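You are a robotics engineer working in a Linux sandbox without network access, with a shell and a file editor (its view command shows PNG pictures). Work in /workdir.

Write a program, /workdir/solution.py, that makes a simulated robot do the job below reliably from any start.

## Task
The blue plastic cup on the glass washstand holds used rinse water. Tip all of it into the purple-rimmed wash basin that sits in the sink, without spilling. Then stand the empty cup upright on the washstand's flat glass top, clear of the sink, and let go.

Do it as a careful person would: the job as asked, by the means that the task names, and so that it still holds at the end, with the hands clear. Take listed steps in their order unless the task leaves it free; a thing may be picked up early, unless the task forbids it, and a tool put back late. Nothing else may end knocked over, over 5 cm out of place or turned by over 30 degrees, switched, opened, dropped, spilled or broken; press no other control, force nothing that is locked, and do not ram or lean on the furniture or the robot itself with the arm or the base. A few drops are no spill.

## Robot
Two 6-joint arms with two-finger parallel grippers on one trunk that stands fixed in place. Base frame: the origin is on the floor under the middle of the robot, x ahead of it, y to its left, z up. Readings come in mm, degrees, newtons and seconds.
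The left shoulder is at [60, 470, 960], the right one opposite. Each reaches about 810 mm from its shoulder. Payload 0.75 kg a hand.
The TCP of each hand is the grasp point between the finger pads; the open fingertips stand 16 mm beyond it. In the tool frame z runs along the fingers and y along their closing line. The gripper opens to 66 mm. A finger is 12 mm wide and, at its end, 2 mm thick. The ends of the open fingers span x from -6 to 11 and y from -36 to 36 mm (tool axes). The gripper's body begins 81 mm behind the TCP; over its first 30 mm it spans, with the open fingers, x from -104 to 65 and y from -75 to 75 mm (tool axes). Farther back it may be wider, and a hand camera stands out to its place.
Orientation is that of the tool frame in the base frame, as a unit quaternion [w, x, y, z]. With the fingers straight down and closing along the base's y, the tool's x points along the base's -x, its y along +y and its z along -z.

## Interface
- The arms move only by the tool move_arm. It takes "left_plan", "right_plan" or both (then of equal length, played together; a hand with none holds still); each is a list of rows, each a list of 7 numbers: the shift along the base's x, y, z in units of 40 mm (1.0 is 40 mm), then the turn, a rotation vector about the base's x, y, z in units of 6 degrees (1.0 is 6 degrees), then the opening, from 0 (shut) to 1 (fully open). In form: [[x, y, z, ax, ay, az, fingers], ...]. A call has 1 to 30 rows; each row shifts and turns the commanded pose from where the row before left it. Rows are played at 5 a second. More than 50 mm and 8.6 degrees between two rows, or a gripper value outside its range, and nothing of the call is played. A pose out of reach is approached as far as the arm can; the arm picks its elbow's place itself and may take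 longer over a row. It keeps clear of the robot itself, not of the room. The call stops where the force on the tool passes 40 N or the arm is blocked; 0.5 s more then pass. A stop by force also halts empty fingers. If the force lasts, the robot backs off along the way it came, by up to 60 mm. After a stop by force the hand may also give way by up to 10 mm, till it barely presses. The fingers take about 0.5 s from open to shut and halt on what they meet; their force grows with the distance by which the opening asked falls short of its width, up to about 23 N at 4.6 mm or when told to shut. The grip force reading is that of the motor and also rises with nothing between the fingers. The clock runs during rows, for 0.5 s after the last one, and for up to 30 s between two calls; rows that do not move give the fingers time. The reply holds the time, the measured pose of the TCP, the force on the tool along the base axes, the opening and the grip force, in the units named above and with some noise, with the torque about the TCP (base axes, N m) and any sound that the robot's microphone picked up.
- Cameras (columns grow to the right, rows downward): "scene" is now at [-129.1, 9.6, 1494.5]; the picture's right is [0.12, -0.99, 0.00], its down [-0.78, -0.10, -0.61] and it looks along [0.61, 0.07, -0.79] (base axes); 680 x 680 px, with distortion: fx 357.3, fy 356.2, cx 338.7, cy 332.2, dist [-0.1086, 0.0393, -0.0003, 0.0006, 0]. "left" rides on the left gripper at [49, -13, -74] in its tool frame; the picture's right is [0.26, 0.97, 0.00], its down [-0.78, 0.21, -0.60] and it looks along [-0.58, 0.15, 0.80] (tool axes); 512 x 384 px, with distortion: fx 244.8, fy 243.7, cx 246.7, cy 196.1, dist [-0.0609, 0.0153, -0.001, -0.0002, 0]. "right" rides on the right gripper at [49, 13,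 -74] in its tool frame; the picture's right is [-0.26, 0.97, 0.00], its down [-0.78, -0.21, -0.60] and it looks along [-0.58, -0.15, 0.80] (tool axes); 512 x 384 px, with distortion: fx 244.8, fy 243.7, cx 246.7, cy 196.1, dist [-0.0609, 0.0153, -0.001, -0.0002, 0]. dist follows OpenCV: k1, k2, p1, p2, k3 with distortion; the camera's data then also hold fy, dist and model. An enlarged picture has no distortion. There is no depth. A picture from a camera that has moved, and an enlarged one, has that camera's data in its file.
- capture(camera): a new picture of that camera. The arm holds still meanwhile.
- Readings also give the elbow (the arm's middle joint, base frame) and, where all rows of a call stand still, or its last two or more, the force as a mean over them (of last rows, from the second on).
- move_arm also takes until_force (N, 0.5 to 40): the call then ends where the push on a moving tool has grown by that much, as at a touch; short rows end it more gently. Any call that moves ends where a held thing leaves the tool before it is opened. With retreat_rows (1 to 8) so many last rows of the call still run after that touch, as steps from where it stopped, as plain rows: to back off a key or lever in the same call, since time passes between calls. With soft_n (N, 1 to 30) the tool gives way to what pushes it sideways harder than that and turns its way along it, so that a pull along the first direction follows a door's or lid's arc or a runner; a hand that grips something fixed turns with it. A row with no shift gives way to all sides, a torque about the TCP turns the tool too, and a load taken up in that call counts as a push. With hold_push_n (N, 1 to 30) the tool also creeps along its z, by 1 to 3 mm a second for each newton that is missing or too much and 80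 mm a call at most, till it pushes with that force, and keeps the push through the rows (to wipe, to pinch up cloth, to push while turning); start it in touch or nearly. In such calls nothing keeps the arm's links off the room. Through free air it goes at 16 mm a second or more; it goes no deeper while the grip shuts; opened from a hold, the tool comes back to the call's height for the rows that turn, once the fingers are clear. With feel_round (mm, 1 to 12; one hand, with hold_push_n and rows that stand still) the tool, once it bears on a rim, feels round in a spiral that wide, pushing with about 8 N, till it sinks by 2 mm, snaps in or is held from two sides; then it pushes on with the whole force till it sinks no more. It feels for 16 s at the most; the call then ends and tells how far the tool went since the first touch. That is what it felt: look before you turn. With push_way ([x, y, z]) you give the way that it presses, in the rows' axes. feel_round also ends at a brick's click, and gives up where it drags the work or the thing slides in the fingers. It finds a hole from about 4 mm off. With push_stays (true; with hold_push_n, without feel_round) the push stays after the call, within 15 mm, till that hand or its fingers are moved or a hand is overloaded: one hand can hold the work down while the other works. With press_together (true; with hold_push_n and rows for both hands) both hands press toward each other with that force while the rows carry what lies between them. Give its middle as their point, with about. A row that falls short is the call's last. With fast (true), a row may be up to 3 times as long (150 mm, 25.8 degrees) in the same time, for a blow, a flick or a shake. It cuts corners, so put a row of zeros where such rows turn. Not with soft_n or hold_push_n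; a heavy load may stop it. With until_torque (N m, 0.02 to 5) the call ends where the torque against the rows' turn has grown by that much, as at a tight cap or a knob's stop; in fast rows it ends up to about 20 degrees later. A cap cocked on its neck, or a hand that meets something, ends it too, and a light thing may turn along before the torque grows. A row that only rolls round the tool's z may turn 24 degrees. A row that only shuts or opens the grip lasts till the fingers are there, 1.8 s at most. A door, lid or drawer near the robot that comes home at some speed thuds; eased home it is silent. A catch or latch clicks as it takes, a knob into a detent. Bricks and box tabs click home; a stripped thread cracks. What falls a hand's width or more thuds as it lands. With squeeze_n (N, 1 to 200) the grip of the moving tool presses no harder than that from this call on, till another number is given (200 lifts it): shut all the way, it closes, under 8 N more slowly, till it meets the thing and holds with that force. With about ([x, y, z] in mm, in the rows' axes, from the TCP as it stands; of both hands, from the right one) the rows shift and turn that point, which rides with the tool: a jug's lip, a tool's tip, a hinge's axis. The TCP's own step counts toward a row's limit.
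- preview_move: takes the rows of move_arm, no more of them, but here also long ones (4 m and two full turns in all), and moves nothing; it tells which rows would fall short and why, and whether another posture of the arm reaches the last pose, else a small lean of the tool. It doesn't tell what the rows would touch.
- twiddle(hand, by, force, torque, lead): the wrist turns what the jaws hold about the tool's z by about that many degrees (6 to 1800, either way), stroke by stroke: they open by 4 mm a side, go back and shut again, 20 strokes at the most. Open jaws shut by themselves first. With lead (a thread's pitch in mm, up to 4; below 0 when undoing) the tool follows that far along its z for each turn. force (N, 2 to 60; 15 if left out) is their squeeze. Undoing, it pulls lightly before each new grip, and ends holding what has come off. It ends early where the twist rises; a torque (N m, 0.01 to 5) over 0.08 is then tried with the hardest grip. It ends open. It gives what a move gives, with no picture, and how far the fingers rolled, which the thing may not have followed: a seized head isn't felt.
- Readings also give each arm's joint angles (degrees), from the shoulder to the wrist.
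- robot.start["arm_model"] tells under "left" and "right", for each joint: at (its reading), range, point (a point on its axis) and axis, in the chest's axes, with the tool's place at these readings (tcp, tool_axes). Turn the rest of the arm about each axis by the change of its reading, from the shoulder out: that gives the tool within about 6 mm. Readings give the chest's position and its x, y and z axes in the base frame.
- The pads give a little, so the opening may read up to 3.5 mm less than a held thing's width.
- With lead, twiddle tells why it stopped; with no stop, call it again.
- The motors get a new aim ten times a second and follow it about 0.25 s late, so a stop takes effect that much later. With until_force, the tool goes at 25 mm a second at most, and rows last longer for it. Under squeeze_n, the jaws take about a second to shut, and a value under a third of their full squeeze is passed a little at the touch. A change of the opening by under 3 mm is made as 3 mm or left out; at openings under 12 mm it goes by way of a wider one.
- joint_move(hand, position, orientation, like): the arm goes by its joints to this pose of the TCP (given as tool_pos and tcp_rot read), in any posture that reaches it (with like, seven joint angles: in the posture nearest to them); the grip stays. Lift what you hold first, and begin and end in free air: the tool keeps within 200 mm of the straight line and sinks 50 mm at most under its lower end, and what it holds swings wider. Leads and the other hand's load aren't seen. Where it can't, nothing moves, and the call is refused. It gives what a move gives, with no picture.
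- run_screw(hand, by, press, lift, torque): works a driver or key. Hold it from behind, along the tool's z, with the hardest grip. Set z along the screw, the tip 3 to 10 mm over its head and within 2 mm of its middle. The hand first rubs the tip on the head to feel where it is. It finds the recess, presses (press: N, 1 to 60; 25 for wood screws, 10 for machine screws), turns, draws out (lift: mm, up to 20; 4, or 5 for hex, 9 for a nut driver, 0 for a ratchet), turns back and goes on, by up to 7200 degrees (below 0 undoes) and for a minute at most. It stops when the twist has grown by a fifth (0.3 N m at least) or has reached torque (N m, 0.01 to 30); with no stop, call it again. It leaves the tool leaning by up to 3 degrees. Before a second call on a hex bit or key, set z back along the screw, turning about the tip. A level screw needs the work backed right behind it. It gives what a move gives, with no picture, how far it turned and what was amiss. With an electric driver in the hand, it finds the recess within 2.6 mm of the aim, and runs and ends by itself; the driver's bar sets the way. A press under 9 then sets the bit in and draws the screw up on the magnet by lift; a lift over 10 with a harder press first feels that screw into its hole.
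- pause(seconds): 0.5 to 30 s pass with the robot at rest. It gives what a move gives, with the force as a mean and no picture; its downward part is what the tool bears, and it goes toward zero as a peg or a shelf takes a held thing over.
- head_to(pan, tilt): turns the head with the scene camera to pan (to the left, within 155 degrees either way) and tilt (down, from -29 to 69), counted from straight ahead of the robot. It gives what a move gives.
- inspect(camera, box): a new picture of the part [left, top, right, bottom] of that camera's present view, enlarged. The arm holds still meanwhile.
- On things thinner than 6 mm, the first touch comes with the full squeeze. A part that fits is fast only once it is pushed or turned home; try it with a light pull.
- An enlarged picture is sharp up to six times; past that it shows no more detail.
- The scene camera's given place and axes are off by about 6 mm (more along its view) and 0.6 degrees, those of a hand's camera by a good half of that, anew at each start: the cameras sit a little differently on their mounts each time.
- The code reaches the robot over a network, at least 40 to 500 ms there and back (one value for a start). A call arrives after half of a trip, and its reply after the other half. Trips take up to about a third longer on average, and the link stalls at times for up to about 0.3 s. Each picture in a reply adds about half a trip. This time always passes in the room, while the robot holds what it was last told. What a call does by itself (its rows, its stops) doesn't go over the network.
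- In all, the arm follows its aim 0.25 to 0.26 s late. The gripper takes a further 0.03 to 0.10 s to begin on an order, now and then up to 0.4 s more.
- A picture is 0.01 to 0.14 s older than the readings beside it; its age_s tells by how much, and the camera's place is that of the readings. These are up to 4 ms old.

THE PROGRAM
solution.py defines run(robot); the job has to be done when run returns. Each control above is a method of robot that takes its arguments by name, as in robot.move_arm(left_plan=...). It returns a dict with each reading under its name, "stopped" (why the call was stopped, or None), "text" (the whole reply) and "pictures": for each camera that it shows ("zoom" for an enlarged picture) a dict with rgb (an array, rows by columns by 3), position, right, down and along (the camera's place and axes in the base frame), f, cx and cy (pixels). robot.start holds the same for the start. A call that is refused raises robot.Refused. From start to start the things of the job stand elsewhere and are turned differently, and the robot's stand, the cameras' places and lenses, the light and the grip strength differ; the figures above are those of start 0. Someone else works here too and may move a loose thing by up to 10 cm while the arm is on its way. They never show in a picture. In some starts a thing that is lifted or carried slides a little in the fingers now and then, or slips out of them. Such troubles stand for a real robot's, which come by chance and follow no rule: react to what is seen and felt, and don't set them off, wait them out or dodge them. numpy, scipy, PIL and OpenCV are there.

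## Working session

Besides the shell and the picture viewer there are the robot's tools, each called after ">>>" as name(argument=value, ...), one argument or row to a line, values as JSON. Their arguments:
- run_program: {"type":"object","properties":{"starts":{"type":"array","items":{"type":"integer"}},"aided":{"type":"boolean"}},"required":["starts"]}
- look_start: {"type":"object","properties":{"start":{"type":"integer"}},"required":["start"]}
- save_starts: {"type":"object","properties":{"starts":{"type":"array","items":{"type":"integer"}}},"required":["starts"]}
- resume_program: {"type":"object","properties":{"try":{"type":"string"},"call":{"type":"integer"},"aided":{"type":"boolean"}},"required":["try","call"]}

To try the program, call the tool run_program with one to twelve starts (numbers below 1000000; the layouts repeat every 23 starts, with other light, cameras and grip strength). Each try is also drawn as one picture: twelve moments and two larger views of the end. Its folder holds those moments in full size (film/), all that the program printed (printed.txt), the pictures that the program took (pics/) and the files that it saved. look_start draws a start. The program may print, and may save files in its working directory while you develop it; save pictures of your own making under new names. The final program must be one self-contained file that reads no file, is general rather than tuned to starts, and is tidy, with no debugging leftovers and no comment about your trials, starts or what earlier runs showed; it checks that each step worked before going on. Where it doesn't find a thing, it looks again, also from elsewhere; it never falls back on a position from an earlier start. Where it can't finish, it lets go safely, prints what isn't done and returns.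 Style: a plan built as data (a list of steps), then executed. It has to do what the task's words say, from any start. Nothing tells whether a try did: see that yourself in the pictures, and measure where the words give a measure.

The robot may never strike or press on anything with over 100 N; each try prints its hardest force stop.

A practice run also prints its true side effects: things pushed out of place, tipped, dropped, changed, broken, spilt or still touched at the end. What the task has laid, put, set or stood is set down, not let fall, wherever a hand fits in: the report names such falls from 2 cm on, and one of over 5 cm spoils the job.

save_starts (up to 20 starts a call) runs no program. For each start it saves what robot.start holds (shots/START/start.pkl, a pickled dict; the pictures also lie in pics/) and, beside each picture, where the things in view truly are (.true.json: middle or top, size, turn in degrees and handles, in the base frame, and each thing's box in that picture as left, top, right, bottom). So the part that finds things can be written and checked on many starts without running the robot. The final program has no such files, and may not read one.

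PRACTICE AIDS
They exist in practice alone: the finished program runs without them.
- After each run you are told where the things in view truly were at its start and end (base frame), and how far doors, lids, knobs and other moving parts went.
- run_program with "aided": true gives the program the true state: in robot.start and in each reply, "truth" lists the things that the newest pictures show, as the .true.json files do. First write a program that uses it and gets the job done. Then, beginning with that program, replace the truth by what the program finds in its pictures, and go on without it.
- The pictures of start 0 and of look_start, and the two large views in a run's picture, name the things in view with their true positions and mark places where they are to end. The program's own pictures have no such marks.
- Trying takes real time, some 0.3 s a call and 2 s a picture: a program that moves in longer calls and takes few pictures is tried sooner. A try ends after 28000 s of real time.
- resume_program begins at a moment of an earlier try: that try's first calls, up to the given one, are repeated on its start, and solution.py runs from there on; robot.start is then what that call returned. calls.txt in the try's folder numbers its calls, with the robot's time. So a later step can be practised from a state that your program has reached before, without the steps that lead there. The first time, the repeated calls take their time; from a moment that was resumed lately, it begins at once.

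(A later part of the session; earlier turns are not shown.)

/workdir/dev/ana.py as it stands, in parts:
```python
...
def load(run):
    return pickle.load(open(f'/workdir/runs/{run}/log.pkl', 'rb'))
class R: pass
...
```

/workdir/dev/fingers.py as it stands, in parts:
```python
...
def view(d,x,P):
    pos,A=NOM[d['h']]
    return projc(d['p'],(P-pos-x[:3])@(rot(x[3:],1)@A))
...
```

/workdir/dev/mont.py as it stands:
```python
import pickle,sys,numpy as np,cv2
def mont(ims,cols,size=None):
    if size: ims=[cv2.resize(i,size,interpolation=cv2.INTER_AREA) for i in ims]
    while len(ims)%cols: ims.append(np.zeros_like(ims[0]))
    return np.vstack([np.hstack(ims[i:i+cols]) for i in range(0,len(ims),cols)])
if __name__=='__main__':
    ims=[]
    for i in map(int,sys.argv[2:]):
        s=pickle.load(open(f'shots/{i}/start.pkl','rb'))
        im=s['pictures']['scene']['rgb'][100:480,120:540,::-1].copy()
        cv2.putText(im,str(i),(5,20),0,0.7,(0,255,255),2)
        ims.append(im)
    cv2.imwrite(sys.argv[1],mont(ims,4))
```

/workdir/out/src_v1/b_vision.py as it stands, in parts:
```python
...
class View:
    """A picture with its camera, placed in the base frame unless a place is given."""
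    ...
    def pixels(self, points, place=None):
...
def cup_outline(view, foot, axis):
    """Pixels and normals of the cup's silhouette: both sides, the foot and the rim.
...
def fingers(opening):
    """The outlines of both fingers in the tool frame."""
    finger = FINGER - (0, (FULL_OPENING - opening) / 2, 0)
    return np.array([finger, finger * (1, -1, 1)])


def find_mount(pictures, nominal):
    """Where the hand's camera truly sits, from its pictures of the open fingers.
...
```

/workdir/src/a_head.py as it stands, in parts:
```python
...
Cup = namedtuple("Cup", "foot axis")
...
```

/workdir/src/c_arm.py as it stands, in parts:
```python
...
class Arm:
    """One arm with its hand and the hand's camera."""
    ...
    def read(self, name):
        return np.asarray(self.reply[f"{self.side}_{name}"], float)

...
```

```bash
cd /workdir && cat src/c_arm.py src/d_routes.py
```

```text
# --------------------------------------------------------------------------------------- arm

LEVEL_TOOL = turn((0, 90, 0))


def euler(order, *angles):
    return Rotation.from_euler(order, np.stack(np.broadcast_arrays(*angles), -1), degrees=True).as_matrix()


def tool_axes(yaw, pitch, roll):
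    """The tool's axes; pitch is counted down from level, and roll is about the fingers."""
    return euler("ZYX", yaw, pitch, roll) @ LEVEL_TOOL


def level_angles(up):
    """The pitch and roll at which a direction given in the tool frame points straight up."""
    return np.degrees([np.arcsin(-up[2]), np.arctan2(up[1], -up[0])])


def twist_between(a, b):
    return Rotation.from_matrix(b @ a.T).as_rotvec(degrees=True)


def line(a, b, shares):
    """Poses on the straight way from one pose to another."""
    return Pose(between(a.position, b.position, shares),
                turn(np.multiply.outer(shares, twist_between(a.axes, b.axes))) @ a.axes)


def raised(pose, height):
    return Pose(pose.position + height * UP, pose.axes)


def drawn_back(pose, distance):
    return Pose(pose.position - distance * pose.axes[:, 2], pose.axes)


def carried_to(pose, cup):
    return Cup(pose.position + pose.axes @ cup.foot, pose.axes @ cup.axis)


def hand_points():
    """Points on the fingers and on the boxes that enclose the rest of the hand, in the tool frame."""
    boxes = [grid(*(np.linspace(*span, 3) for span in box)).reshape(-1, 3) for box in HAND_BOXES]
    pair = fingers(FULL_OPENING)
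    return np.vstack([*pair, *((pair + np.roll(pair, 1, 1)) / 2), *boxes])


def cup_points(cup):
    """Points round the cup's foot and rim."""
    across = unit(np.cross(cup.axis, (0, 1, 0)))
    ring = heading(np.arange(0, 360, 30.0))[:, :2] @ np.array([across, np.cross(cup.axis, across)])
    return np.vstack([cup.foot + CUP_FOOT_RADIUS * ring,
                      cup.foot + CUP_HEIGHT * cup.axis + CUP_RIM_RADIUS * ring])


class Calibration:
    """What an arm's joints stand off their readings, learnt from the cup standing on the glass.

    The belief holds the six offsets and the x and y of the cup. At first all that is known is that
    the fingertips are within some millimetres of their reading while they point down.
    """

    def __init__(self, arm):
        self.arm, self.belief = arm, np.zeros(8)
        slopes = arm.links(arm.joints(arm.home) + np.eye(6))[2].position - arm.home.position
        self.spread = np.linalg.inv(np.diag(JOINT_DOUBT ** -2) + slopes @ slopes.T / 6.0 ** 2)

    @property
    def offsets(self):
        return self.belief[:6]

    def expect(self, foot, doubt):
        """The cup stands within about doubt mm of this place."""
        self.belief[6:] = foot[:2]
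        self.spread = block_diag(self.spread[:6, :6], doubt ** 2 * np.eye(2))

    def learn(self, seen):
        """Take in a sighting of the cup in the tool frame, unless it is far from what was expected."""
        joints = self.arm.joints(self.arm.read_pose)
        drift = np.diag(np.r_[np.full(6, 0.12), 1.0, 1.0] ** 2)
        weights = np.linalg.inv(np.linalg.cholesky(self.spread + drift))

        def misfit(values):
            foot, axis = carried_to(self.arm.links(joints + values[:6])[2], seen)
            return np.r_[weights @ (values - self.belief), (foot - at_height(values[6:], GLASS_HEIGHT)) / 2.0,
                         np.degrees(axis[:2]) / 0.9]

        fit = least_squares(misfit, self.belief)
        note(cost=fit.cost, belief=fit.x)
        if fit.cost < 16:
            self.belief, self.spread = fit.x, np.linalg.inv(fit.jac.T @ fit.jac)
        return fit.cost < 16


class Arm:
    """One arm with its hand and the hand's camera."""

    def __init__(self, robot, side):
        self.robot, self.side, self.reply = robot, side, robot.start
        self.shoulder = np.array(SHOULDERS[side])
        self.jaws = FULL_OPENING
        self.take_stock()
        self.home = self.read_pose
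        self.calibration = Calibration(self)
        view = View(robot.start["pictures"][side])
        self.told_mount = (view.position - self.home.position) @ self.home.axes, self.home.axes.T @ view.axes
        self.mount = None
        self.finger_pictures = [view.picture]

    def take_stock(self):
        """Take the measured pose as the commanded one."""
        self.ordered = self.read_pose
        self.bias = Pose(np.zeros(3), np.eye(3))

    def read(self, name):
        return np.asarray(self.reply[f"{self.side}_{name}"], float)

    @property
    def read_pose(self):
        return Pose(self.read("tool_pos"), Rotation.from_quat(np.roll(self.read("tcp_rot"), -1)).as_matrix())

    @property
    def pose(self):
        """Where the tool truly is, as far as is known."""
        return self.links(self.joints(self.read_pose) + self.calibration.offsets)[2]

    def to_tool(self, cup):
        position, axes = self.pose
        return Cup((cup.foot - position) @ axes, cup.axis @ axes)

    def to_base(self, cup):
        return carried_to(self.pose, cup)

    def joints(self, poses):
        """The joint angles for poses. One that is too far off gets a stretched arm."""
        x, y, rise = np.moveaxis(poses.position - WRIST * poses.axes[..., 2] - self.shoulder, -1, 0)
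        swing, slope = np.degrees(np.arctan2(y, x)), np.arctan2(rise, np.hypot(x, y))
        span = np.sqrt(x * x + y * y + rise * rise)
        upper, fore = (np.degrees(slope + way * np.arccos(np.clip((a * a + span * span - b * b)
                                                                  / (2 * a * span), -1, 1)))
                       for a, b, way in ((UPPER_ARM, FOREARM, 1), (FOREARM, UPPER_ARM, -1)))
        rest = euler("ZY", swing, -fore).swapaxes(-1, -2) @ poses.axes @ LEVEL_TOOL.T
        return np.concatenate([np.stack([swing, 90 - upper - ELBOW_BEND, upper - fore + ELBOW_BEND], -1),
                               Rotation.from_matrix(rest).as_euler("XYX", degrees=True)], -1)

    def links(self, joints):
        """The elbow, the wrist and the tool's pose for joint angles."""
        swing, lift, fold, *wrist_angles = np.moveaxis(joints, -1, 0)
        elbow = self.shoulder + UPPER_ARM * euler("ZY", swing, lift + ELBOW_BEND - 90)[..., 0]
        forearm = euler("ZY", swing, lift + fold - 90)
        wrist = elbow + FOREARM * forearm[..., 0]
        axes = forearm @ euler("XYX", *wrist_angles) @ LEVEL_TOOL
        return elbow, wrist, Pose(wrist + WRIST * axes[..., 2], axes)

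    def pose_for(self, target, carried, bend, pitch, roll):
        """The pose that brings a point given in the tool frame to the target."""
        aside = (tool_axes(bend, pitch, roll) @ (carried + (0, 0, WRIST)))[1]
        x, y, _ = target - self.shoulder
        swing = np.degrees(np.arctan2(y, x) - np.arcsin(np.clip(aside / np.hypot(x, y), -1, 1)))
        axes = tool_axes(swing + bend, pitch, roll)
        return Pose(target - axes @ carried, axes)

    def play(self, poses, openings):
        rows, ordered = [], self.ordered
        for pose, opening in zip(poses, openings):
            rows.append(np.r_[(pose.position - ordered.position) / 40,
                              twist_between(ordered.axes, pose.axes) / 6, opening / FULL_OPENING].tolist())
            ordered = pose
        self.reply = self.robot.move_arm(**{f"{self.side}_plan": rows})
        self.ordered, self.jaws = ordered, openings[-1]
        if self.reply["stopped"] or "out of reach" in self.reply["text"]:
            self.take_stock()
            raise Setback(f"the arm did not get there ({self.reply['stopped'] or 'out of reach'})")

    def led(self, joints, ways):
        """The poses to command for joints that move these ways, to make up for friction and sag."""
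        reach = np.linalg.norm((self.links(joints)[1] - self.shoulder)[..., :2], axis=-1)
        lead = JOINT_PLAY * ways
        lead[..., 1] += reach * (SHOULDER_PLAY * ways[..., 1] - SHOULDER_SAG)
        return self.links(joints + lead)[2]

    def glide(self, goal, seconds):
        """Ease to a pose. What the arm misses it by goes into the bias of the next move."""
        time = np.linspace(0, 1, int(np.ceil(5 * seconds)) + 1)
        shares = time * time * (3 - 2 * time)
        joints = self.joints(line(self.pose, goal, shares)) - self.calibration.offsets
        ways = np.clip(np.diff(joints, axis=0) / np.diff(shares)[:, None] / 0.15, -1, 1)
        aims = self.led(joints[1:], ways)
        aims = list(map(Pose, aims.position + self.bias.position, aims.axes @ self.bias.axes))
        self.play(aims + aims[-1:], [self.jaws] * (len(aims) + 1))
        note(missed=self.pose.position - goal.position, turned=twist_between(goal.axes, self.pose.axes), at=self.pose.position)
        led = self.led(self.joints(self.read_pose), ways[-1])
        self.bias = Pose(self.ordered.position - led.position, led.axes.T @ self.ordered.axes)
        if np.linalg.norm(self.pose.position - goal.position) > 20:
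            raise Setback("the arm did not get there")

    def go(self, goal, speed):
        """Go straight to a pose at about this many mm a second; turning counts as going too."""
        start = self.pose
        steps = np.diff(self.joints(line(start, goal, np.linspace(0, 1, 21))), axis=0)
        seconds = max(np.linalg.norm(goal.position - start.position),
                      5.5 * np.linalg.norm(twist_between(start.axes, goal.axes)),
                      1.2 * np.abs(steps).max() * len(steps)) / speed
        parts = int(seconds // 5) + 1
        for part in range(1, parts + 1):
            self.glide(line(start, goal, part / parts), 0.5 + seconds / parts)

    def settle(self, goal, speed, within):
        """Go to a pose, and correct until the readings are within so many mm of it."""
        for _ in range(3):
            self.go(goal, speed)
            if np.linalg.norm(goal.position - self.pose.position) < within:
                break

    def touch_down(self, depth):
        """Sink in short steps until the hand no longer follows, then ease off; False if it meets nothing."""
        bias, step, unspent = self.bias, 2.5, 0.0
        for _ in range(int(depth / step)):
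            before = self.pose
            self.go(raised(before, -step), CLOSE_SPEED)
            unspent = max(0.0, unspent + step - 0.5 - (before.position[2] - self.pose.position[2]))
            if unspent > 3:
                self.bias = bias
                self.go(self.pose, CLOSE_SPEED)
                return True
        return False

    def swing(self, aside):
        """Shift the fingers along their closing line by the first joint, which has the least play."""
        position, axes = self.pose
        angle = np.degrees(aside / (np.cross(UP, position - self.shoulder) @ axes[:, 1]))
        about = turn(angle * UP)
        self.go(Pose(self.shoulder + about @ (position - self.shoulder), about @ axes), CLOSE_SPEED)

    def set_jaws(self, openings):
        """Open or shut the fingers through these openings in mm."""
        self.play([self.ordered] * len(openings), openings)

    def look(self, guesses, doubt):
        """The cup in the tool frame, or None. Pictures of the open fingers place the camera."""
        picture = self.robot.capture(camera=self.side)["pictures"][self.side]
        opening = float(self.read("opening"))
        if opening > FULL_OPENING - 1 and (self.mount is None or len(self.finger_pictures) < 3):
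            self.finger_pictures.append(picture)
            self.mount = find_mount(self.finger_pictures, self.told_mount) or self.mount
        return sight_cup(View(picture, self.mount or self.told_mount), opening, guesses, doubt)


# ------------------------------------------------------------------------------------ routes

class Room:
    """The washstand with what stands on and around it."""

    def __init__(self, stand, basin, clutter):
        self.stand, self.basin = stand, basin
        self.clutter = cKDTree(np.vstack([stand.to_own(clutter)[:, :2], TAP_POSTS[0][:2]]))

    def clearance(self, points):
        """How far points keep off everything. Heights are well known, so they count double."""
        own = self.stand.to_own(points)
        flat, (x, y, z) = own[..., :2], np.moveaxis(own, -1, 0)
        posts = [*TAP_POSTS, (0, 0, SINK_RADIUS, SINK_HEIGHT),
                 (*self.stand.to_own(self.basin)[:2], BASIN_RADIUS, BASIN_HEIGHT)]
        solids = [(np.hypot(x - px, y - py) - radius, top) for px, py, radius, top in posts]
        solids += [(self.clutter.query(flat)[0], CLUTTER_HEIGHT), (-np.inf, GLASS_HEIGHT)]
        return np.min([*(np.maximum(beside, 2 * (z - top)) for beside, top in solids),
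                       BACK_WALL - y, SIDE_WALL - x, np.maximum(CURTAIN_FRONT - y, CURTAIN_HEM - z)], 0)

    def spots(self, near, shunned):
        """Places on the glass with room for the cup's foot; the roomy ones near a place come first."""
        spots = grid(np.arange(-350, 370, 8.0), np.arange(-250, 260, 8.0)).reshape(-1, 2)
        spare = np.minimum(flat_room(spots), self.clutter.query(spots)[0] + 5) - CUP_FOOT_RADIUS
        feet, spare = self.stand.to_base(spots[spare > 6]), spare[spare > 6]
        merits = np.minimum(spare, 30) - 0.05 * np.linalg.norm(feet - near, axis=1)
        for place in shunned:
            merits -= np.maximum(40 - np.linalg.norm(feet - place, axis=1), 0)
        return [(feet[i], merits[i]) for i in np.argsort(-merits)]


def route_clearance(arm, room, idle, route, held=None):
    """The least clearance of hand, forearm and held cup along a route; -inf if it can't be followed."""
    legs = [line(a, b, np.linspace(0, 1, 9)) for a, b in zip(route, route[1:])]
    poses = Pose(*map(np.concatenate, zip(*legs)))
    joints = arm.joints(poses)
    read = joints - arm.calibration.offsets
    if (read < JOINT_LOW).any() or (read > JOINT_HIGH).any() or np.abs(np.diff(read, axis=0)).max() > 70:
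        return -np.inf
    shape = hand_points() if held is None else np.vstack([hand_points(), cup_points(held)])
    hand = poses.position[:, None] + shape @ poses.axes.swapaxes(1, 2)
    forearm = between(*arm.links(joints)[:2], np.linspace(0, 1, 5))

    def clearance(points):
        apart = points - idle.pose.position
        return np.minimum(room.clearance(points),
                          np.maximum(np.hypot(apart[..., 0], apart[..., 1]) - 110, -30 - apart[..., 2])).min()

    return min(clearance(hand), clearance(forearm) - FOREARM_RADIUS)


def upright_pose(arm, foot, held, bend):
    """The pose that has the held cup upright, with its foot at a place."""
    return arm.pose_for(foot, held.foot, bend, *level_angles(held.axis))


def gripped_cup():
    """Where the cup is to sit in the tool frame."""
    axis = UP @ tool_axes(0, GRIP_PITCH, 0)
    return Cup(-GRIP_HEIGHT * axis, axis)


def look_poses(grip):
    """The poses above a grip, higher than the rim, from which the hand's camera sees the whole cup."""
    yaw = np.degrees(np.arctan2(grip.axes[1, 2], grip.axes[0, 2]))
    position = at_height(grip.position - LOOK_BACK * heading(yaw), GLASS_HEIGHT + LOOK_HEIGHT)
    return [Pose(position, tool_axes(yaw, pitch, 0)) for pitch in LOOK_PITCHES]


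def way_in(grip):
    """The route from above the cup to a grip."""
    return [*look_poses(grip), drawn_back(grip, APPROACH[0]), grip]


def pour_pose(arm, basin, held, way, roll, extra):
    """The pose that has the cup rolled over so far, just high enough, aimed at the basin's middle."""
    pitch, level = level_angles(held.axis)
    pitch += (np.clip(58 - pitch, 0, 25) - pitch) * roll / POUR_ROLLS[-1]
    aim = held.foot + (CUP_HEIGHT + POUR_LEAD) * held.axis
    position, axes = arm.pose_for(basin, aim, way * POUR_BEND, pitch, level + way * roll)
    lowest = (np.vstack([hand_points(), cup_points(held)]) @ axes[2]).min()
    return Pose(at_height(position, BASIN_HEIGHT + POUR_GAP + extra - lowest), axes)


def crossing(a, b, height):
    """The level way from above one pose to above another, the held cup so high over the glass."""
    level = max(a.position[2], b.position[2], GLASS_HEIGHT + GRIP_HEIGHT + height)
    return [Pose(at_height(pose.position, level), pose.axes) for pose in (a, b)]
```

```bash
cd /workdir && cat src/e_job.py; cat dev/z_log.py; cat dev/build.sh; ls dev runs
```

```text
# --------------------------------------------------------------------------------------- job

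class Job:
    """What is known and done so far, with one method for each step."""

    def __init__(self, robot):
        self.robot = robot
        self.arm, self.idle = (Arm(robot, side) for side in SHOULDERS)
        self.stand = self.room = None
        self.shift = np.zeros(3)  # from where the head camera sees things to where the hand finds them
        self.foot = None  # where the cup stands, last stood or is to stand
        self.held = None  # how the cup sits in the hand
        self.bad_spots = []  # where the cup did not come to stand on the glass
        self.bend = self.way = self.extra = self.roll = 0
        self.around = False  # the open hand is down at the cup
        self.emptied = self.misplaced = self.giving_up = False

    def plan(self):
        """The steps that are still to do."""
        fetch = [Step("find the cup and the basin", self.survey),
                 Step("bring a hand over the cup", self.reach),
                 Step("put the fingers round the cup", self.close_in),
                 Step("grip the cup", self.grip)]
        lift = [Step("lift the cup", self.lift)]
        pour = [Step("carry the cup over the basin", self.carry),
                *(Step("tip the cup", partial(self.tip, roll)) for roll in POUR_ROLLS[1:]),
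                Step("let the cup drain", self.drain)]
        right = [Step("right the cup", self.right)]
        put = [Step("bring the cup over the glass", self.bring),
               Step("set the cup down", self.set_down),
               Step("let go of the cup", self.let_go)]
        leave = [Step("take the hand away", self.withdraw)]
        check = [Step("see the cup stand clear of the sink", self.check)]
        home = [Step("take the arm back", self.go_home)]

        if self.held:
            steps, handling = right + lift, True
        else:
            handling = (self.misplaced or not self.emptied) and not self.giving_up
            steps = leave + (fetch + lift if handling else [])
        if handling:
            steps += ([] if self.emptied or self.giving_up else pour + right) + put + leave
        return steps + ([] if self.giving_up else check) + home

    def undone(self):
        """What the task still lacks."""
        lacks = [("the cup has not been emptied into the basin", not self.emptied),
                 ("the cup is still in the hand, with no safe place to let go", self.held),
                 ("the cup has not been seen upright on the glass, clear of the sink", not self.held)]
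        return [text for text, lacking in lacks if lacking]

    # Looking with the head camera.

    def scene(self):
        view = View(self.robot.capture(camera="scene")["pictures"]["scene"])
        view.position = view.position + self.shift
        return view

    def head_to(self, pan, tilt):
        self.robot.head_to(pan=float(np.clip(pan, -150, 150)), tilt=float(np.clip(tilt, 20, 68)))
        self.stand, self.shift = None, np.zeros(3)

    def make_way(self):
        """Take both hands up and outward, out of the head camera's view."""
        for arm in (self.arm, self.idle):
            position, axes = arm.home
            arm.go(Pose(np.array([220.0, np.copysign(430.0, arm.shoulder[1]), position[2]]), axes), FREE_SPEED)

    def survey(self):
        pan, tilt = self.robot.start["head pan, tilt"]
        changes = [self.make_way, *(partial(self.head_to, pan + aside, tilt + down)
                                    for aside, down in ((20, 0), (-20, 0), (0, -20), (65, 0), (-65, 0), (0, 0)))]
        for change in [None, None, *changes]:
            if change:
                change()
            view = self.scene()
            stand = self.stand or find_washstand(view)
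            if stand is None:
                continue
            basin, foot = find_basin(view, stand), find_cup(view, stand)
            if basin is not None and foot is not None:
                self.stand, self.foot = stand, foot
                self.room = Room(stand, basin, find_clutter(view, stand, Cup(foot, UP)))
                return
        raise Setback("no view shows the basin and the cup standing on the washstand")

    def review(self):
        """See again where the basin and the loose things are, with the cup in the hand."""
        view = self.scene()
        basin = find_basin(view, self.stand)
        self.room = Room(self.stand, self.room.basin if basin is None else basin,
                         find_clutter(view, self.stand, self.arm.to_base(self.held)))

    # Choosing ways.

    def merit(self, arm, route, held=None):
        idle = self.idle if arm is self.arm else self.arm
        clearance = route_clearance(arm, self.room, idle, route, held)
        return min(clearance, AMPLE_CLEARANCE) if clearance > LEAST_CLEARANCE else -np.inf

    def best_pour(self, arm, held):
        """Merit, way of rolling and extra height of the best pour."""
        return max((self.merit(arm, [pour_pose(arm, self.room.basin, held, way, roll, extra)
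                                     for roll in POUR_ROLLS], held) - extra / 10, way, extra)
                   for way in (-1, 1) for extra in (0, 40, 80))

    def best_grip(self, arm):
        """Merit and bend of the best grip, counting the pour that follows."""
        pour, way, _ = self.best_pour(arm, gripped_cup())
        return max((pour + self.merit(arm, way_in(upright_pose(arm, self.foot, gripped_cup(), bend)))
                    - abs(bend) / 20 - 3 * (bend * way < 0), bend) for bend in GRIP_BENDS)

    def best_crossing(self, goal):
        """Merit and route of the best way for the held cup to above a pose."""
        routes = [crossing(self.arm.pose, goal, height) for height in CARRY_HEIGHTS]
        return max(((self.merit(self.arm, route, self.held) - rank, route) for rank, route in enumerate(routes)),
                   key=lambda option: option[0])

    # Taking the cup.

    def grip_pose(self):
        return upright_pose(self.arm, self.foot, gripped_cup(), self.bend)

    def track(self, doubt=15):
        """See the standing cup from the hand; returns where the fingers are to meet its axis."""
        found = self.arm.look([self.arm.to_tool(Cup(self.foot, UP))], doubt)
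        if found is None or not self.arm.calibration.learn(found):
            raise Setback("the hand's camera does not show the cup where it stood")
        self.foot = self.arm.to_base(found).foot
        return found.foot + GRIP_HEIGHT * found.axis

    def reach(self):
        (merit, self.bend), other = self.best_grip(self.arm), self.best_grip(self.idle)
        if other[0] > merit + 5:
            self.go_home()
            self.arm, self.idle, (merit, self.bend) = self.idle, self.arm, other
        if merit == -np.inf:
            raise Setback("neither hand has a clear way to the cup and on to the basin")
        note(side=self.arm.side, bend=self.bend, merit=merit, cup=self.foot, own=self.stand.to_own(self.foot))
        self.arm.go(look_poses(self.grip_pose())[0], FREE_SPEED)
        expected, seen = self.foot, find_cup(self.scene(), self.stand)
        if seen is not None and np.linalg.norm(seen - expected) > 8:
            raise Setback("the cup has been moved")
        self.arm.calibration.expect(expected, 12)
        self.track(45)
        self.arm.go(look_poses(self.grip_pose())[1], FREE_SPEED)
        self.track(30)
        shift = at_height(self.foot - expected, 0.0)
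        note(shift=shift, seen=seen is not None)
        if seen is not None:
            self.shift = self.shift + shift
            self.stand.origin = self.stand.origin + shift
            self.room.basin = self.room.basin + shift

    def centre(self):
        """Bring the cup into the middle between the fingers."""
        for _ in range(3):
            middle = self.track()
            if abs(middle[1]) < 1.0:
                break
            self.arm.swing(middle[1])
        return middle

    def close_in(self):
        self.around = True
        self.arm.go(drawn_back(self.grip_pose(), APPROACH[0]), CARRY_SPEED)
        self.track()
        for distance in APPROACH[1:]:
            self.arm.go(drawn_back(self.grip_pose(), distance), CLOSE_SPEED)
            middle = self.centre()
        for _ in range(2):
            if np.linalg.norm(middle) > 3.5:
                self.arm.go(self.grip_pose(), CLOSE_SPEED)
                middle = self.centre()
        if np.linalg.norm(middle) > 7:
            raise Setback("the fingers are not round the cup")

    def grip(self):
        self.held = self.arm.to_tool(Cup(self.foot, UP))
        self.arm.set_jaws([62, 59, 56, 53, 0, 0, 0])
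        self.watch()

    def watch(self):
        """See how the cup sits in the hand now."""
        if self.arm.read("opening") < 1.5 * CUP_FOOT_RADIUS:
            self.held = None
            raise Setback("the cup is not in the hand")
        pivots = [turn((0, angle, 0)) for angle in range(-48, 49, 8)]
        found = (self.arm.look([self.held], 8)
                 or self.arm.look([Cup(p @ self.held.foot, p @ self.held.axis) for p in pivots], 20))
        if found is None and not self.giving_up:
            raise Setback("the hand's camera does not show how the cup sits")
        self.held = found or self.held
        note(cup=self.arm.to_base(self.held).foot + 50 * self.arm.to_base(self.held).axis, up=self.arm.to_base(self.held).axis)

    def lift(self):
        self.around = False
        self.arm.go(crossing(self.arm.pose, self.arm.pose, CARRY_HEIGHTS[0])[0], CARRY_SPEED)
        self.watch()

    # Pouring.

    def pour_pose(self, roll):
        return pour_pose(self.arm, self.room.basin, self.held, self.way, roll, self.extra)

    def cross(self, route):
        if route[0].position[2] > self.arm.pose.position[2] + 10:
            self.arm.go(route[0], CARRY_SPEED)
        self.arm.go(route[1], CARRY_SPEED)
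        self.watch()

    def carry(self):
        self.review()
        merit, self.way, self.extra = self.best_pour(self.arm, self.held)
        way_there, route = self.best_crossing(self.pour_pose(0))
        note(pour=merit, way=self.way, extra=self.extra, cross=way_there, z=route[0].position[2], basin=self.room.basin)
        if merit + way_there == -np.inf:
            raise Setback("there is no clear way to pour")
        self.cross(route)

    def tip(self, roll):
        self.roll = roll
        self.arm.go(self.pour_pose(roll), POUR_SPEED)
        self.watch()

    def drain(self):
        if angle_between(self.arm.to_base(self.held).axis, UP) < 105:
            self.arm.go(self.pour_pose(self.roll), POUR_SPEED)
        self.robot.pause(seconds=3)
        self.watch()
        if angle_between(self.arm.to_base(self.held).axis, UP) < 100:
            raise Setback("the cup is not tipped far enough to be empty")
        self.emptied = True

    def right(self):
        for roll in [roll for roll in POUR_ROLLS[::2][::-1] if roll < self.roll]:
            self.arm.go(self.pour_pose(roll), FREE_SPEED)
            self.roll = roll
        self.watch()

    # Putting the cup back.

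    def bring(self):
        self.review()
        options = []
        for foot, roominess in self.room.spots(self.foot, self.bad_spots)[::3]:
            if options and roominess + AMPLE_CLEARANCE < max(option[0] for option in options):
                break
            for bend in GRIP_BENDS:
                down = upright_pose(self.arm, foot, self.held, bend)
                merit = self.merit(self.arm, [*way_in(down)[1:], raised(down, CARRY_HEIGHTS[0])])
                options.append((roominess + merit - abs(bend - self.bend) / 15, *foot, bend))
        merit, *foot, bend = max(options, default=(-np.inf, *self.foot, self.bend))
        way_there, route = self.best_crossing(upright_pose(self.arm, np.array(foot), self.held, bend))
        note(merit=merit, cross=way_there, bend=bend, foot=foot, own=self.stand.to_own(np.array(foot)), tried=len(options))
        if merit + way_there == -np.inf:
            raise Setback("there is no clear place for the cup on the glass")
        self.foot, self.bend = np.array(foot), bend
        self.cross(route)

    def standing_pose(self, height):
        return raised(upright_pose(self.arm, self.foot, self.held, self.bend), height)

    def set_down(self):
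        self.arm.settle(self.standing_pose(28), CARRY_SPEED, 5)
        self.watch()
        self.arm.go(self.standing_pose(10), CLOSE_SPEED)
        touched = self.arm.touch_down(30)
        self.watch()
        foot, axis = self.arm.to_base(self.held)
        note(touched=touched, foot=foot, lean=angle_between(axis, UP))
        if not touched or abs(foot[2] - GLASS_HEIGHT) > 7 or angle_between(axis, UP) > 8:
            self.bad_spots.append(self.foot)
            raise Setback("the cup does not stand flat on the glass")

    def let_go(self):
        self.foot, self.held, self.around = self.arm.to_base(self.held).foot, None, True
        self.misplaced = False
        self.arm.set_jaws([*np.arange(self.arm.read("opening") - 5, FULL_OPENING, 3.1), *[FULL_OPENING] * 3])
        self.arm.calibration.expect(self.foot, 6)
        self.centre()

    def withdraw(self):
        """Open the hand, draw it back from round the cup and lift it over the rim."""
        self.roll = 0
        if self.arm.jaws < FULL_OPENING:
            self.arm.set_jaws([FULL_OPENING] * 4)
        if self.around:
            pose = self.arm.pose
            ahead = (self.foot + GRIP_HEIGHT * UP - pose.position) @ pose.axes[:, 2]
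            self.arm.go(drawn_back(pose, max(APPROACH[0] - ahead, 0)), CLOSE_SPEED)
            self.around = False
        position, axes = self.arm.pose
        if position[2] < GLASS_HEIGHT + LOOK_HEIGHT - 15:
            self.arm.go(Pose(at_height(position, GLASS_HEIGHT + LOOK_HEIGHT), axes), CARRY_SPEED)

    def check(self):
        self.survey()
        spare = flat_room(self.stand.to_own(self.foot)) - CUP_FOOT_RADIUS
        note(final=self.foot, spare=spare)
        self.misplaced = spare < 5
        if self.misplaced:
            raise Setback("the cup stands too near the sink or the edge")

    def go_home(self):
        if self.arm.pose.position[2] < self.arm.home.position[2] - 40:
            self.arm.go(self.arm.home, FREE_SPEED)


def execute(robot, plan):
    """Take the steps in turn; returns whether they all worked."""
    for step in plan:
        try:
            step.action()
        except (Setback, robot.Refused) as trouble:
            print(f"Could not {step.text}: {trouble}.")
            return False
    return True


def run(robot):
    job = Job(robot)
    if any(execute(robot, job.plan()) for _ in range(ATTEMPTS)):
        print("Done: the water is in the basin, and the empty cup stands on the glass.")
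        return
    job.giving_up = True
    any(execute(robot, job.plan()) for _ in range(3))
    print(f"Not done: {'; '.join(job.undone())}.")


np.set_printoptions(precision=2, suppress=True, linewidth=220)
_lines = []
def note(**k): _lines.append('      note ' + str({a: np.round(np.asarray(b, float), 2).tolist() if not isinstance(b, str) else b for a, b in k.items()}))
_print = print
def print(*a):
    _lines.append(' '.join(map(str, a))); _print(*a)
class Logged:
    def __init__(self, robot): self._r = robot; self.start = robot.start; self.Refused = robot.Refused; self.log = []; self.n = 0
    def __getattr__(self, name):
        def call(**k):
            r = getattr(self._r, name)(**k); self.n += 1
            self.log.append((name, k, r))
            h = 'left' if 'left_plan' in k else 'right' if 'right_plan' in k else None
            if h: _lines.append(f"    [{self.n}] t={r['time']} rows={len(k[h+'_plan'])} pos={r[h+'_tool_pos']} q={r[h+'_joint angles']} F={r[h+'_force']} open={r[h+'_opening']} grip={r[h+'_finger_force']} {r['stopped'] or ''} {[l for l in r['text'].splitlines() if 'sound' in l or 'hear' in l] or ''}")
            else: _lines.append(f"    [{self.n}] {name} {k} " + str([(o.get('centre'), o.get('tilt')) for o in r.get('truth', []) if o['name'] == 'plastic cup'] or ''))
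            return r
        return call
_run = run
def run(robot):
    import pickle
    r = Logged(robot)
    try: _run(r)
    finally:
        pickle.dump((robot.start, r.log), open('log.pkl', 'wb'))
        open('debug.txt', 'w').write('\n'.join(_lines) + '\n')
cd /workdir; cat src/a_head.py src/b_vision.py src/c_arm.py src/d_routes.py src/e_job.py dev/z_log.py > solution.py; python3 -m py_compile solution.py
dev:
ana.py
brief.py
build.sh
cmds.py
coll.py
cupfit0.py
exp1.py
fake.py
fingers.py
fitq.py
held.py
kin.py
mont.py
outline.py
play.py
play2.py
rect.py
show.py
t1.py
tap.py
th.py
tp.py
tv.py
x_job.py
z_log.py
z_peek.py
z_pourpics.py

runs:
003_start7
004_start0
005_start1
006_start1
007_start1
008_start1
008_start7
009_start100
009_start101
009_start102
009_start103
009_start104
009_start105
010_start101
010_start102
010_start105
011_start101
011_start102
011_start105
012_start106
012_start107
012_start108
012_start122
013_start109
013_start110
013_start111
013_start112
013_start113
013_start114
013_start115
013_start116
014_start114
```

```bash
cd /workdir && cat dev/ana.py dev/held.py dev/brief.py dev/show.py dev/z_peek.py dev/z_pourpics.py; python3 dev/held.py runs/013_start113 runs/013_start114 runs/013_start112 runs/014_start114 2>&1 | head -120
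```

```text
import sys, pickle, re, numpy as np
sys.path.insert(0, '/workdir')
import solution as S
from solution import *
def load(run):
    return pickle.load(open(f'/workdir/runs/{run}/log.pkl', 'rb'))
class R: pass
def looks(run, truth, side='left', upto=99):
    start, log = load(run)
    r = R(); r.start = start
    arm = Arm(r, side)
    pics = [arm.finger_pictures[0]] + [rep['pictures'][side] for n, k, rep in log if n == 'capture' and k['camera'] == side][:2]
    mount = find_mount(pics, arm.told_mount)
    print(run, 'mount shift', None if mount is None else mount[0] - arm.told_mount[0])
    cnt = 0
    for i, (n, k, rep) in enumerate(log):
        if f'{side}_tool_pos' in rep: arm.reply = rep
        if n == 'capture' and k['camera'] == side:
            view = View(rep['pictures'][side], mount or arm.told_mount)
            g = arm.to_tool(Cup(np.r_[truth, 880.], UP))
            f = sight_cup(view, float(arm.read('opening')), [g], 40)
            cnt += 1
            if cnt > upto: break
            if f is None: print(i + 1, 'none'); continue
            b = arm.to_base(f)
            lean = np.degrees(np.cross(b.axis, UP))
            c = arm.pose.position + turn(lean) @ (b.foot - arm.pose.position)
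            print(i + 1, 'q', arm.read('joint angles').round(), 'tool', f.foot.round(1), 'raw err', (b.foot - np.r_[truth, 880]).round(1), 'lean', lean.round(1), 'corr err', (c - np.r_[truth, 880]).round(1))
if __name__ == '__main__':
    for run, t, u in [('009_start100', (354, 334), 7), ('009_start101', (337, 326), 2), ('009_start102', (435, 303), 6), ('009_start103', (362, 328), 4), ('009_start104', (414, 301), 7), ('009_start105', (416, 322), 4)]:
        looks(run, np.array(t, float), upto=u)
import sys, ast, re, numpy as np
for run in sys.argv[1:]:
    L = open(f'/workdir/runs/{run}/debug.txt').read().splitlines()
    out = []; last = None; op = None
    for i, l in enumerate(L):
        m = re.search(r'\[(\d+)\].*open=(\S+)', l)
        if m: n, op = m[1], float(m[2])
        if "'up'" in l and 'agreed' in L[i - 1]:
            d = ast.literal_eval(L[i - 1].strip()[5:]); u = ast.literal_eval(l.strip()[5:])
            f, a = np.array(d['foot']), np.array(d['axis']); pitch = np.degrees(np.arctan2(-a[2], -a[0]))
            h = -f @ a; deep = (f + h * a) @ np.array([a[2], 0, -a[0]])
            cur = np.array([pitch, h, deep])
            if last is None or np.abs(cur - last).max() > 2.5:
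                out.append(f"[{n}] tilt {np.degrees(np.arccos(np.clip(u['up'][2], -1, 1))):.0f}: p{pitch:.0f} h{h:.0f} d{deep:.0f} o{op:.0f}"); last = cur
    print(run, ' | '.join(out))
import sys, re, ast
for run in sys.argv[1:]:
    print('==', run)
    out = []
    for l in open(f'/workdir/runs/{run}/debug.txt'):
        l = l.rstrip()
        if l.strip().startswith('note '):
            d = ast.literal_eval(l.strip()[5:].replace('-inf', '-9e9'))
            f = lambda v: '[' + ' '.join(f'{x:.0f}' if abs(x) > 30 else f'{x:.1f}' for x in v) + ']' if isinstance(v, list) else (v if isinstance(v, str) else f'{v:.2f}')
            if 'agreed' in d: out[-1] += f" ag{d['agreed']:.2f} lk{d['likeness']:.2f} tool{f(d['foot'])}"
            elif 'up' in d:
                import math
                out[-1] += f" cup{f(d['cup'])} tilt {math.degrees(math.acos(max(-1, min(1, d['up'][2])))):.0f}"
            elif 'missed' in d: out[-1] += f" at{f(d['at'])} miss{f(d['missed'])}"
            elif 'belief' in d: out[-1] += f" cost {d['cost']:.1f} {f(d['belief'])}"
            else: out.append('      ' + ' '.join(f'{k}={f(v)}' for k, v in d.items()))
        else:
            m = re.match(r'\s+\[(\d+)\] t=(\S+) rows=(\d+) .*open=(\S+) grip=(\S+)(.*)', l)
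            out.append(f'[{m[1]}] t={m[2]} r{m[3]} o{m[4]} {m[6].strip()}' if m else l.strip().replace("capture {'camera': ", '').replace("'", '').replace('}', ''))
    print('\n'.join(out))
import sys,cv2,glob,numpy as np
sys.path.insert(0,'dev')
from mont import mont
def show(files,cols=3,out='out/a.png',size=(512,384),gain=1.0):
    ims=[]
    for f in files:
        im=cv2.imread(f); s=min(size[0]/im.shape[1],size[1]/im.shape[0])
        im=cv2.resize(im,None,fx=s,fy=s,interpolation=cv2.INTER_AREA)
        im=cv2.copyMakeBorder(im,0,size[1]-im.shape[0],0,size[0]-im.shape[1],0)
        if gain!=1: im=(255*(im/255.)**(1/gain)).astype(np.uint8)
        cv2.putText(im,f.split('/')[-1][:-4],(4,16),0,0.5,(0,255,255),1)
        ims.append(im)
    cv2.imwrite(out,mont(ims,cols))
if __name__=='__main__':
    show(sys.argv[4:],int(sys.argv[1]),size=tuple(map(int,sys.argv[2].split('x'))),gain=float(sys.argv[3]))


def _peek(job, name):
    arm = job.arm
    back = arm.pose
    if arm.side != 'left': return
    pose = arm.pose_for(at_height(job.foot, 1130.0), arm.told_mount[0], 0, 89, 0)
    pose = Pose(pose.position - 18 * unit(at_height(job.foot - arm.shoulder, 0.0)), pose.axes)
    arm.go(pose, FREE_SPEED)
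    a = job.robot.capture(camera=arm.side)["pictures"][arm.side]["rgb"]
    v = job.scene()
    c = v.pixels(job.room.basin)
    b = job.robot.inspect(camera="scene", box=[int(c[0] - 85), int(c[1] - 75), int(c[0] + 85), int(c[1] + 95)])["pictures"]["zoom"]["rgb"]
    cv2.imwrite(f'peek_{name}.png', np.hstack([cv2.resize(a[:192, 150:342], (384, 384)), cv2.resize(b, (384, 384), interpolation=cv2.INTER_AREA)])[..., ::-1])
    arm.go(back, FREE_SPEED)
_close_in, _check = Job.close_in, Job.check
def _a(self): _peek(self, 'before'); _close_in(self)
def _b(self): _check(self); _peek(self, 'after')
Job.close_in, Job.check = _a, _b


_tip, _drain = Job.tip, Job.drain
_shots = []
def _snap(job):
    v = job.scene()
    c = v.pixels(job.room.basin + (0, 0, 30))
    _shots.append(cv2.resize(job.robot.inspect(camera="scene", box=[int(c[0] - 75), int(c[1] - 75), int(c[0] + 75), int(c[1] + 75)])["pictures"]["zoom"]["rgb"], (500, 500), interpolation=cv2.INTER_AREA))
    cv2.imwrite(f'pour{len(_shots)}.png', _shots[-1][..., ::-1])
def _t(self, roll):
    if roll > 50:
        self.roll = (roll + self.roll) / 2; self.arm.go(self.pour_pose(self.roll), POUR_SPEED); _snap(self)
    _tip(self, roll)
    if roll > 50: _snap(self)
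def _d(self): _drain(self); _snap(self)
Job.tip, Job.drain = _t, _d
Traceback (most recent call last):
  File "/workdir/dev/held.py", line 3, in <module>
    L = open(f'/workdir/runs/{run}/debug.txt').read().splitlines()
        ~~~~^^^^^^^^^^^^^^^^^^^^^^^^^^^^^^^^^^
FileNotFoundError: [Errno 2] No such file or directory: '/workdir/runs/runs/013_start113/debug.txt'
```

```bash
cd /workdir && python3 dev/held.py 013_start113 013_start114 013_start112 014_start114 013_start110 012_start107; python3 dev/brief.py 013_start113 | cut -c1-200 | sed -n 1,140p
```

```text
013_start113 [22] tilt 0: p38 h29 d0 o60 | [24] tilt 8: p45 h41 d-4 o62 | [38] tilt 18: p56 h42 d-5 o62 | [51] tilt 117: p57 h39 d-6 o60 | [57] tilt 0: p59 h36 d-7 o60 | [60] tilt 0: p97 h8 d-0 o59 | [65] tilt 0: p99 h9 d2 o59 | [69] tilt 0: p63 h28 d-2 o59 | [71] tilt 0: p99 h28 d-1 o59 | [80] tilt 20: p83 h15 d-10 o59 | [85] tilt 20: p99 h7 d3 o59 | [91] tilt 20: p100 h2 d2 o59
013_start114 [22] tilt 0: p38 h29 d-1 o60 | [36] tilt 91: p35 h29 d-3 o58 | [44] tilt 0: p35 h22 d-8 o56 | [50] tilt 0: p34 h17 d-11 o55
013_start112 [28] tilt 0: p37 h31 d-1 o60 | [33] tilt 0: p36 h30 d-4 o59 | [43] tilt 117: p34 h27 d-5 o58 | [53] tilt 0: p31 h21 d-7 o56
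014_start114 [22] tilt 0: p38 h29 d-1 o60 | [24] tilt 0: p41 h43 d-4 o62
013_start110 [28] tilt 0: p38 h29 d-0 o60 | [49] tilt 0: p37 h25 d-2 o58 | [53] tilt 0: p34 h23 d-3 o57
012_start107 [22] tilt 0: p38 h28 d-1 o60 | [49] tilt 0: p40 h24 d0 o58 | [59] tilt 0: p39 h21 d1 o58
== 013_start113
[1] scene
      side=left bend=-22.00 merit=42.47 cup=[373 314 880] own=[-246 63 880]
[2] t=4.5 r16 o65.9  at[328 349 1033] miss[-2.0 1.0 2.7]
[3] scene
[4] left ag0.94 lk0.86 tool[32 -6.2 156] cost 1.7 [-1.8 -0.3 -0.0 3.0 -1.2 1.8 362 324]
[5] t=8.2 r11 o65.9  at[318 357 1030] miss[-0.6 -0.3 -0.0]
[6] left ag0.81 lk0.86 tool[86 -3.2 137] cost 0.3 [-1.3 -0.2 -0.1 2.2 -1.3 3.6 363 323]
      shift=[-10.2 8.8 0.0] seen=1.00
[7] t=12.8 r17 o65.9  at[399 320 1056] miss[1.4 -0.6 0.5]
[8] left
[9] scene
[10] inspect {camera: scene, box: [243, 204, 413, 374]
[11] t=17.6 r17 o65.9  at[318 358 1031] miss[-1.2 0.1 -0.6]
[12] t=20.4 r10 o65.9  at[319 356 952] miss[-0.5 -0.1 0.1]
[13] left ag0.95 lk0.91 tool[20.0 0.8 89] cost 0.3 [-1.4 -0.4 0.1 2.2 -1.6 3.4 364 322]
[14] t=23.2 r9 o65.9  at[337 344 936] miss[0.1 0.4 -0.1]
[15] left ag0.89 lk0.90 tool[22.3 -0.1 62] cost 0.3 [-1.4 -0.5 0.2 2.2 -1.6 3.4 364 323]
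[16] t=25.6 r7 o65.9  at[347 336 925] miss[-0.5 0.2 -0.9]
[17] left ag0.87 lk0.83 tool[21.1 0.6 44] cost 0.2 [-1.4 -0.4 0.2 2.2 -1.6 3.4 364 323]
[18] t=27.9 r6 o65.9  at[356 329 919] miss[-0.0 -0.2 0.9]
[19] left ag0.87 lk0.84 tool[23.7 0.4 31] cost 0.3 [-1.4 -0.3 0.2 2.2 -1.6 3.4 364 323]
[20] t=30.1 r6 o65.9  at[364 324 910] miss[-0.1 0.5 -0.1]
[21] left ag0.96 lk0.83 tool[22.0 0.3 18.3] cost 0.1 [-1.4 -0.3 0.2 2.2 -1.6 3.4 364 323]
[22] t=32.7 r7 o59.7 
[23] left ag0.93 lk0.80 tool[22.8 -0.1 18.1] cup[364 322 931] tilt 0
[24] t=35.7 r10 o61.6  at[364 321 976] miss[-0.4 -1.1 -2.6]
[25] left ag0.54 lk0.47 tool[31 1.7 27.7]
[26] left ag0.36 lk0.97 tool[14.9 -11.8 8.8]
Could not lift the cup: the hands camera does not show how the cup sits.
[27] left ag0.49 lk0.32 tool[34 2.6 10.2]
[28] left ag0.43 lk0.88 tool[17.0 -9.8 7.5]
Could not right the cup: the hands camera does not show how the cup sits.
[29] left ag0.51 lk0.52 tool[31 1.3 31]
[30] left ag0.46 lk0.97 tool[12.6 -15.1 10.5]
Could not right the cup: the hands camera does not show how the cup sits.
[31] left ag0.44 lk0.30 tool[34 2.4 14.5]
[32] left ag0.45 lk0.93 tool[12.7 -13.8 8.7]
Could not right the cup: the hands camera does not show how the cup sits.
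[33] left ag0.42 lk0.30 tool[35 2.7 8.1]
[34] left ag0.33 lk0.92 tool[15.7 -10.6 2.3]
Could not right the cup: the hands camera does not show how the cup sits.
[35] left ag0.53 lk0.42 tool[32 2.3 25.9]
[36] left ag0.54 lk0.90 tool[14.3 -10.6 10.4]
Could not right the cup: the hands camera does not show how the cup sits.
[37] left ag0.61 lk0.44 tool[31 2.2 26.5] cup[359 322 985] tilt 8
[38] t=49.2 r4 o61.6  at[364 321 980] miss[0.7 0.4 1.1]
[39] left ag0.97 lk0.59 tool[27.7 0.4 33] cup[359 326 986] tilt 18
[40] scene
      pour=22.00 way=-1.00 extra=0.00 cross=22.00 z=980.07 basin=[489 109 895]
[41] t=55.1 r22 o61.6  at[491 107 978] miss[0.0 2.5 -2.3]
[42] left ag0.91 lk0.67 tool[27.5 0.4 33] cup[489 112 985] tilt 0
[43] t=60.3 r21 o61.6  at[479 70 984] miss[-0.7 -2.7 1.0]
[44] left ag0.82 lk0.68 tool[27.4 0.3 34] cup[476 74 989] tilt 22
[45] t=65.2 r19 o61.6  at[476 48 981] miss[0.3 1.7 -1.8]
[46] left ag1.00 lk0.77 tool[27.4 0.2 34] cup[472 54 986] tilt 41
[47] t=69.9 r18 o61.6  at[476 23.8 978] miss[0.4 -1.2 1.7]
[48] left ag0.91 lk0.80 tool[27.5 0.5 34] cup[473 30 982] tilt 62
[49] t=75.4 r22 o61.0  at[484 13.0 986] miss[0.3 0.3 -0.4]
[50] left ag0.91 lk0.83 tool[27.4 0.4 33] cup[480 20.8 989] tilt 88
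[51] t=81.8 r27 o60.5  at[508 22.5 1036] miss[1.7 0.2 0.8]
[52] left ag1.00 lk0.79 tool[26.3 -0.1 30] cup[503 33 1036] tilt 117
[53] pause {seconds: 3
[54] left ag1.00 lk0.80 tool[26.2 -0.1 30] cup[503 33 1036] tilt 117
[55] t=90.0 r15 o59.7  at[485 8.1 988] miss[-1.0 -0.5 0.1]
[56] t=94.5 r19 o59.7  at[476 44 980] miss[-0.5 0.7 -0.4]
[57] t=98.7 r18 o59.7  at[492 103 973] miss[0.3 -0.7 1.3]
[58] left ag0.81 lk0.65 tool[24.2 -0.3 27.0] cup[489 109 987] tilt 0
[59] scene
      merit=50.92 cross=22.00 bend=-22.00 foot=[362 345 880] own=[-262 78 880] tried=6.00
[60] t=104.8 r23 o58.9  at[365 340 981] miss[-2.0 -0.9 1.6]
[61] left ag1.00 lk0.43 tool[14.4 -0.4 23.9]
[62] left ag0.46 lk0.87 tool[-1.8 -14.5 6.0]
Could not bring the cup over the glass: the hands camera does not show how the cup sits.
[63] left ag1.00 lk0.43 tool[14.3 -0.3 24.1]
[64] left ag0.41 lk1.00 tool[-0.5 -15.7 7.0] cup[360 344 995] tilt 0
[65] t=110.5 r4 o58.9  at[366 340 981] miss[0.7 0.5 0.1]
[66] left ag0.96 lk0.42 tool[14.2 -0.4 23.9]
[67] left ag0.39 lk0.87 tool[-3.6 -15.9 8.5] cup[360 344 995] tilt 0
[68] scene
      merit=52.00 cross=22.00 bend=-22.00 foot=[362 345 880] own=[-262 78 880] tried=6.00
[69] t=114.8 r4 o58.9  at[367 342 980] miss[0.1 1.3 -1.0]
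[70] left ag1.00 lk0.43 tool[14.2 -0.3 24.3] cup[364 344 1001] tilt 0
[71] t=117.5 r7 o58.9  at[363 342 938] miss[-0.0 -1.3 1.4]
[72] left ag1.00 lk0.52 tool[14.1 -0.3 23.6]
[73] left ag0.49 lk0.15 tool[-3.5 -11.6 26.7] cup[361 343 959] tilt 0
[74] t=122.0 r7 o58.9  at[364 344 918] miss[0.5 0.4 -0.2]
[75] t=123.4 r4 o58.9  at[364 344 916] miss[-0.0 -0.5 0.8]
[76] t=124.9 r4 o58.9  at[363 343 913] miss[-0.7 -0.0 -0.4]
[77] t=126.4 r4 o58.9  at[362 344 910] miss[-0.5 0.4 -0.6]
[78] t=127.9 r4 o58.9  at[363 344 910] miss[1.1 -0.3 2.5]
[79] t=129.4 r4 o58.9  at[365 343 910] miss[1.1 -0.3 2.5]
[80] t=130.8 r4 o58.9  at[365 343 910] miss[0.1 -0.2 -0.0]
[81] left ag1.00 lk0.52 tool[14.1 -0.3 23.7]
[82] left ag0.63 lk0.83 tool[11.7 -1.2 13.8] cup[349 357 940] tilt 20
      touched=1.00 foot=[361 345 893] lean=19.62
Could not set the cup down: the cup does not stand flat on the glass.
[83] left ag0.59 lk0.69 tool[11.9 -0.9 17.9]
[84] left ag0.68 lk0.81 tool[11.9 -1.4 11.3] cup[348 357 942] tilt 20
[85] t=138.0 r9 o58.6  at[364 344 980] miss[-0.4 0.6 1.5]
[86] left ag0.49 lk0.89 tool[15.8 -9.8 1.9]
[87] left ag0.45 lk0.94 tool[-3.8 -10.3 7.3] cup[347 358 1012] tilt 20
[88] scene
      merit=-9000000000.00 cross=-9000000000.00 bend=50.00 foot=[861 42 880] own=[306 214 880] tried=1404.00
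Could not bring the cup over the glass: there is no clear place for the cup on the glass.
[89] left ag0.48 lk0.68 tool[15.2 -7.4 -9.7]
[90] left ag0.51 lk0.94 tool[-3.2 -11.1 5.7] cup[347 358 1012] tilt 20
[91] t=146.4 r4 o58.6  at[365 343 983] miss[1.2 -0.7 2.0]
[92] left ag0.39 lk0.89 tool[13.4 -5.8 -3.0]
[93] left ag0.38 lk0.88 tool[-2.2 -16.4 1.2] cup[348 357 1014] tilt 20
[94] scene
      merit=-9000000000.00 cross=-9000000000.00 bend=50.00 foot=[866 47 880] own=[306 222 880] tried=1416.00
Could not bring the cup over the glass: there is no clear place for the cup on the glass.
Not done: the cup is still in the hand, with no safe place to let go.
```

```bash
cd /workdir && cat > dev/inhand.py <<'EOF'
import sys, cv2
sys.path.insert(0,'/workdir/dev')
from ana import *
from mont import mont
def get(run, side='left'):
    start, log = load(run)
    r = R(); r.start = start
    arm = Arm(r, side)
    pics = [arm.finger_pictures[0]] + [rep['pictures'][side] for n, k, rep in log if n == 'capture' and k['camera'] == side][:2]
    mount = find_mount(pics, arm.told_mount) or arm.told_mount
    out = {}
    for i, (n, k, rep) in enumerate(log):
        if f'{side}_tool_pos' in rep: arm.reply = rep
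        if n == 'capture' and k['camera'] == side:
            out[i + 1] = (View(rep['pictures'][side], mount), float(arm.read('opening')))
    return out
def draw(view, cup, op, text=''):
    im = (255 * (view.picture['rgb'] / 255.) ** (1 / 1.4)).astype(np.uint8)[..., ::-1].copy()
    if cup is not None:
        for p in cup_outline(view, *cup)[0]: cv2.circle(im, tuple(np.round(p).astype(int)), 1, (0, 255, 0), -1)
    for f in fingers(op): cv2.polylines(im, [np.round(view.pixels(f)).astype(np.int32)], True, (0, 0, 255), 1)
    cv2.putText(im, text, (4, 16), 0, 0.5, (0, 255, 255), 1)
    return im
def held(p, h, d):
    a = np.array([-np.cos(np.radians(p)), 0, -np.sin(np.radians(p))])
    return Cup(-h * a + d * np.array([a[2], 0, -a[0]]), a)
if __name__ == '__main__':
    v = get('013_start113'); w = get('013_start114')
    ims = [draw(v[n][0], held(*c), v[n][1], str(n)) for n, c in [(23, (38, 29, 0)), (25, (56, 42, -5)), (52, (57, 39, -6)), (58, (59, 36, -7)), (70, (63, 28, -2)), (87, (63, 28, -2))]]
    ks = [k for k in w if k > 40 and w[k][1] < 63]
    ims += [draw(w[n][0], held(34, 17, -11), w[n][1], '114 ' + str(n)) for n in ks[-3:]]
    cv2.imwrite('out/a.png', mont(ims, 3))
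EOF
python3 dev/inhand.py
```

```text
(no output)
```

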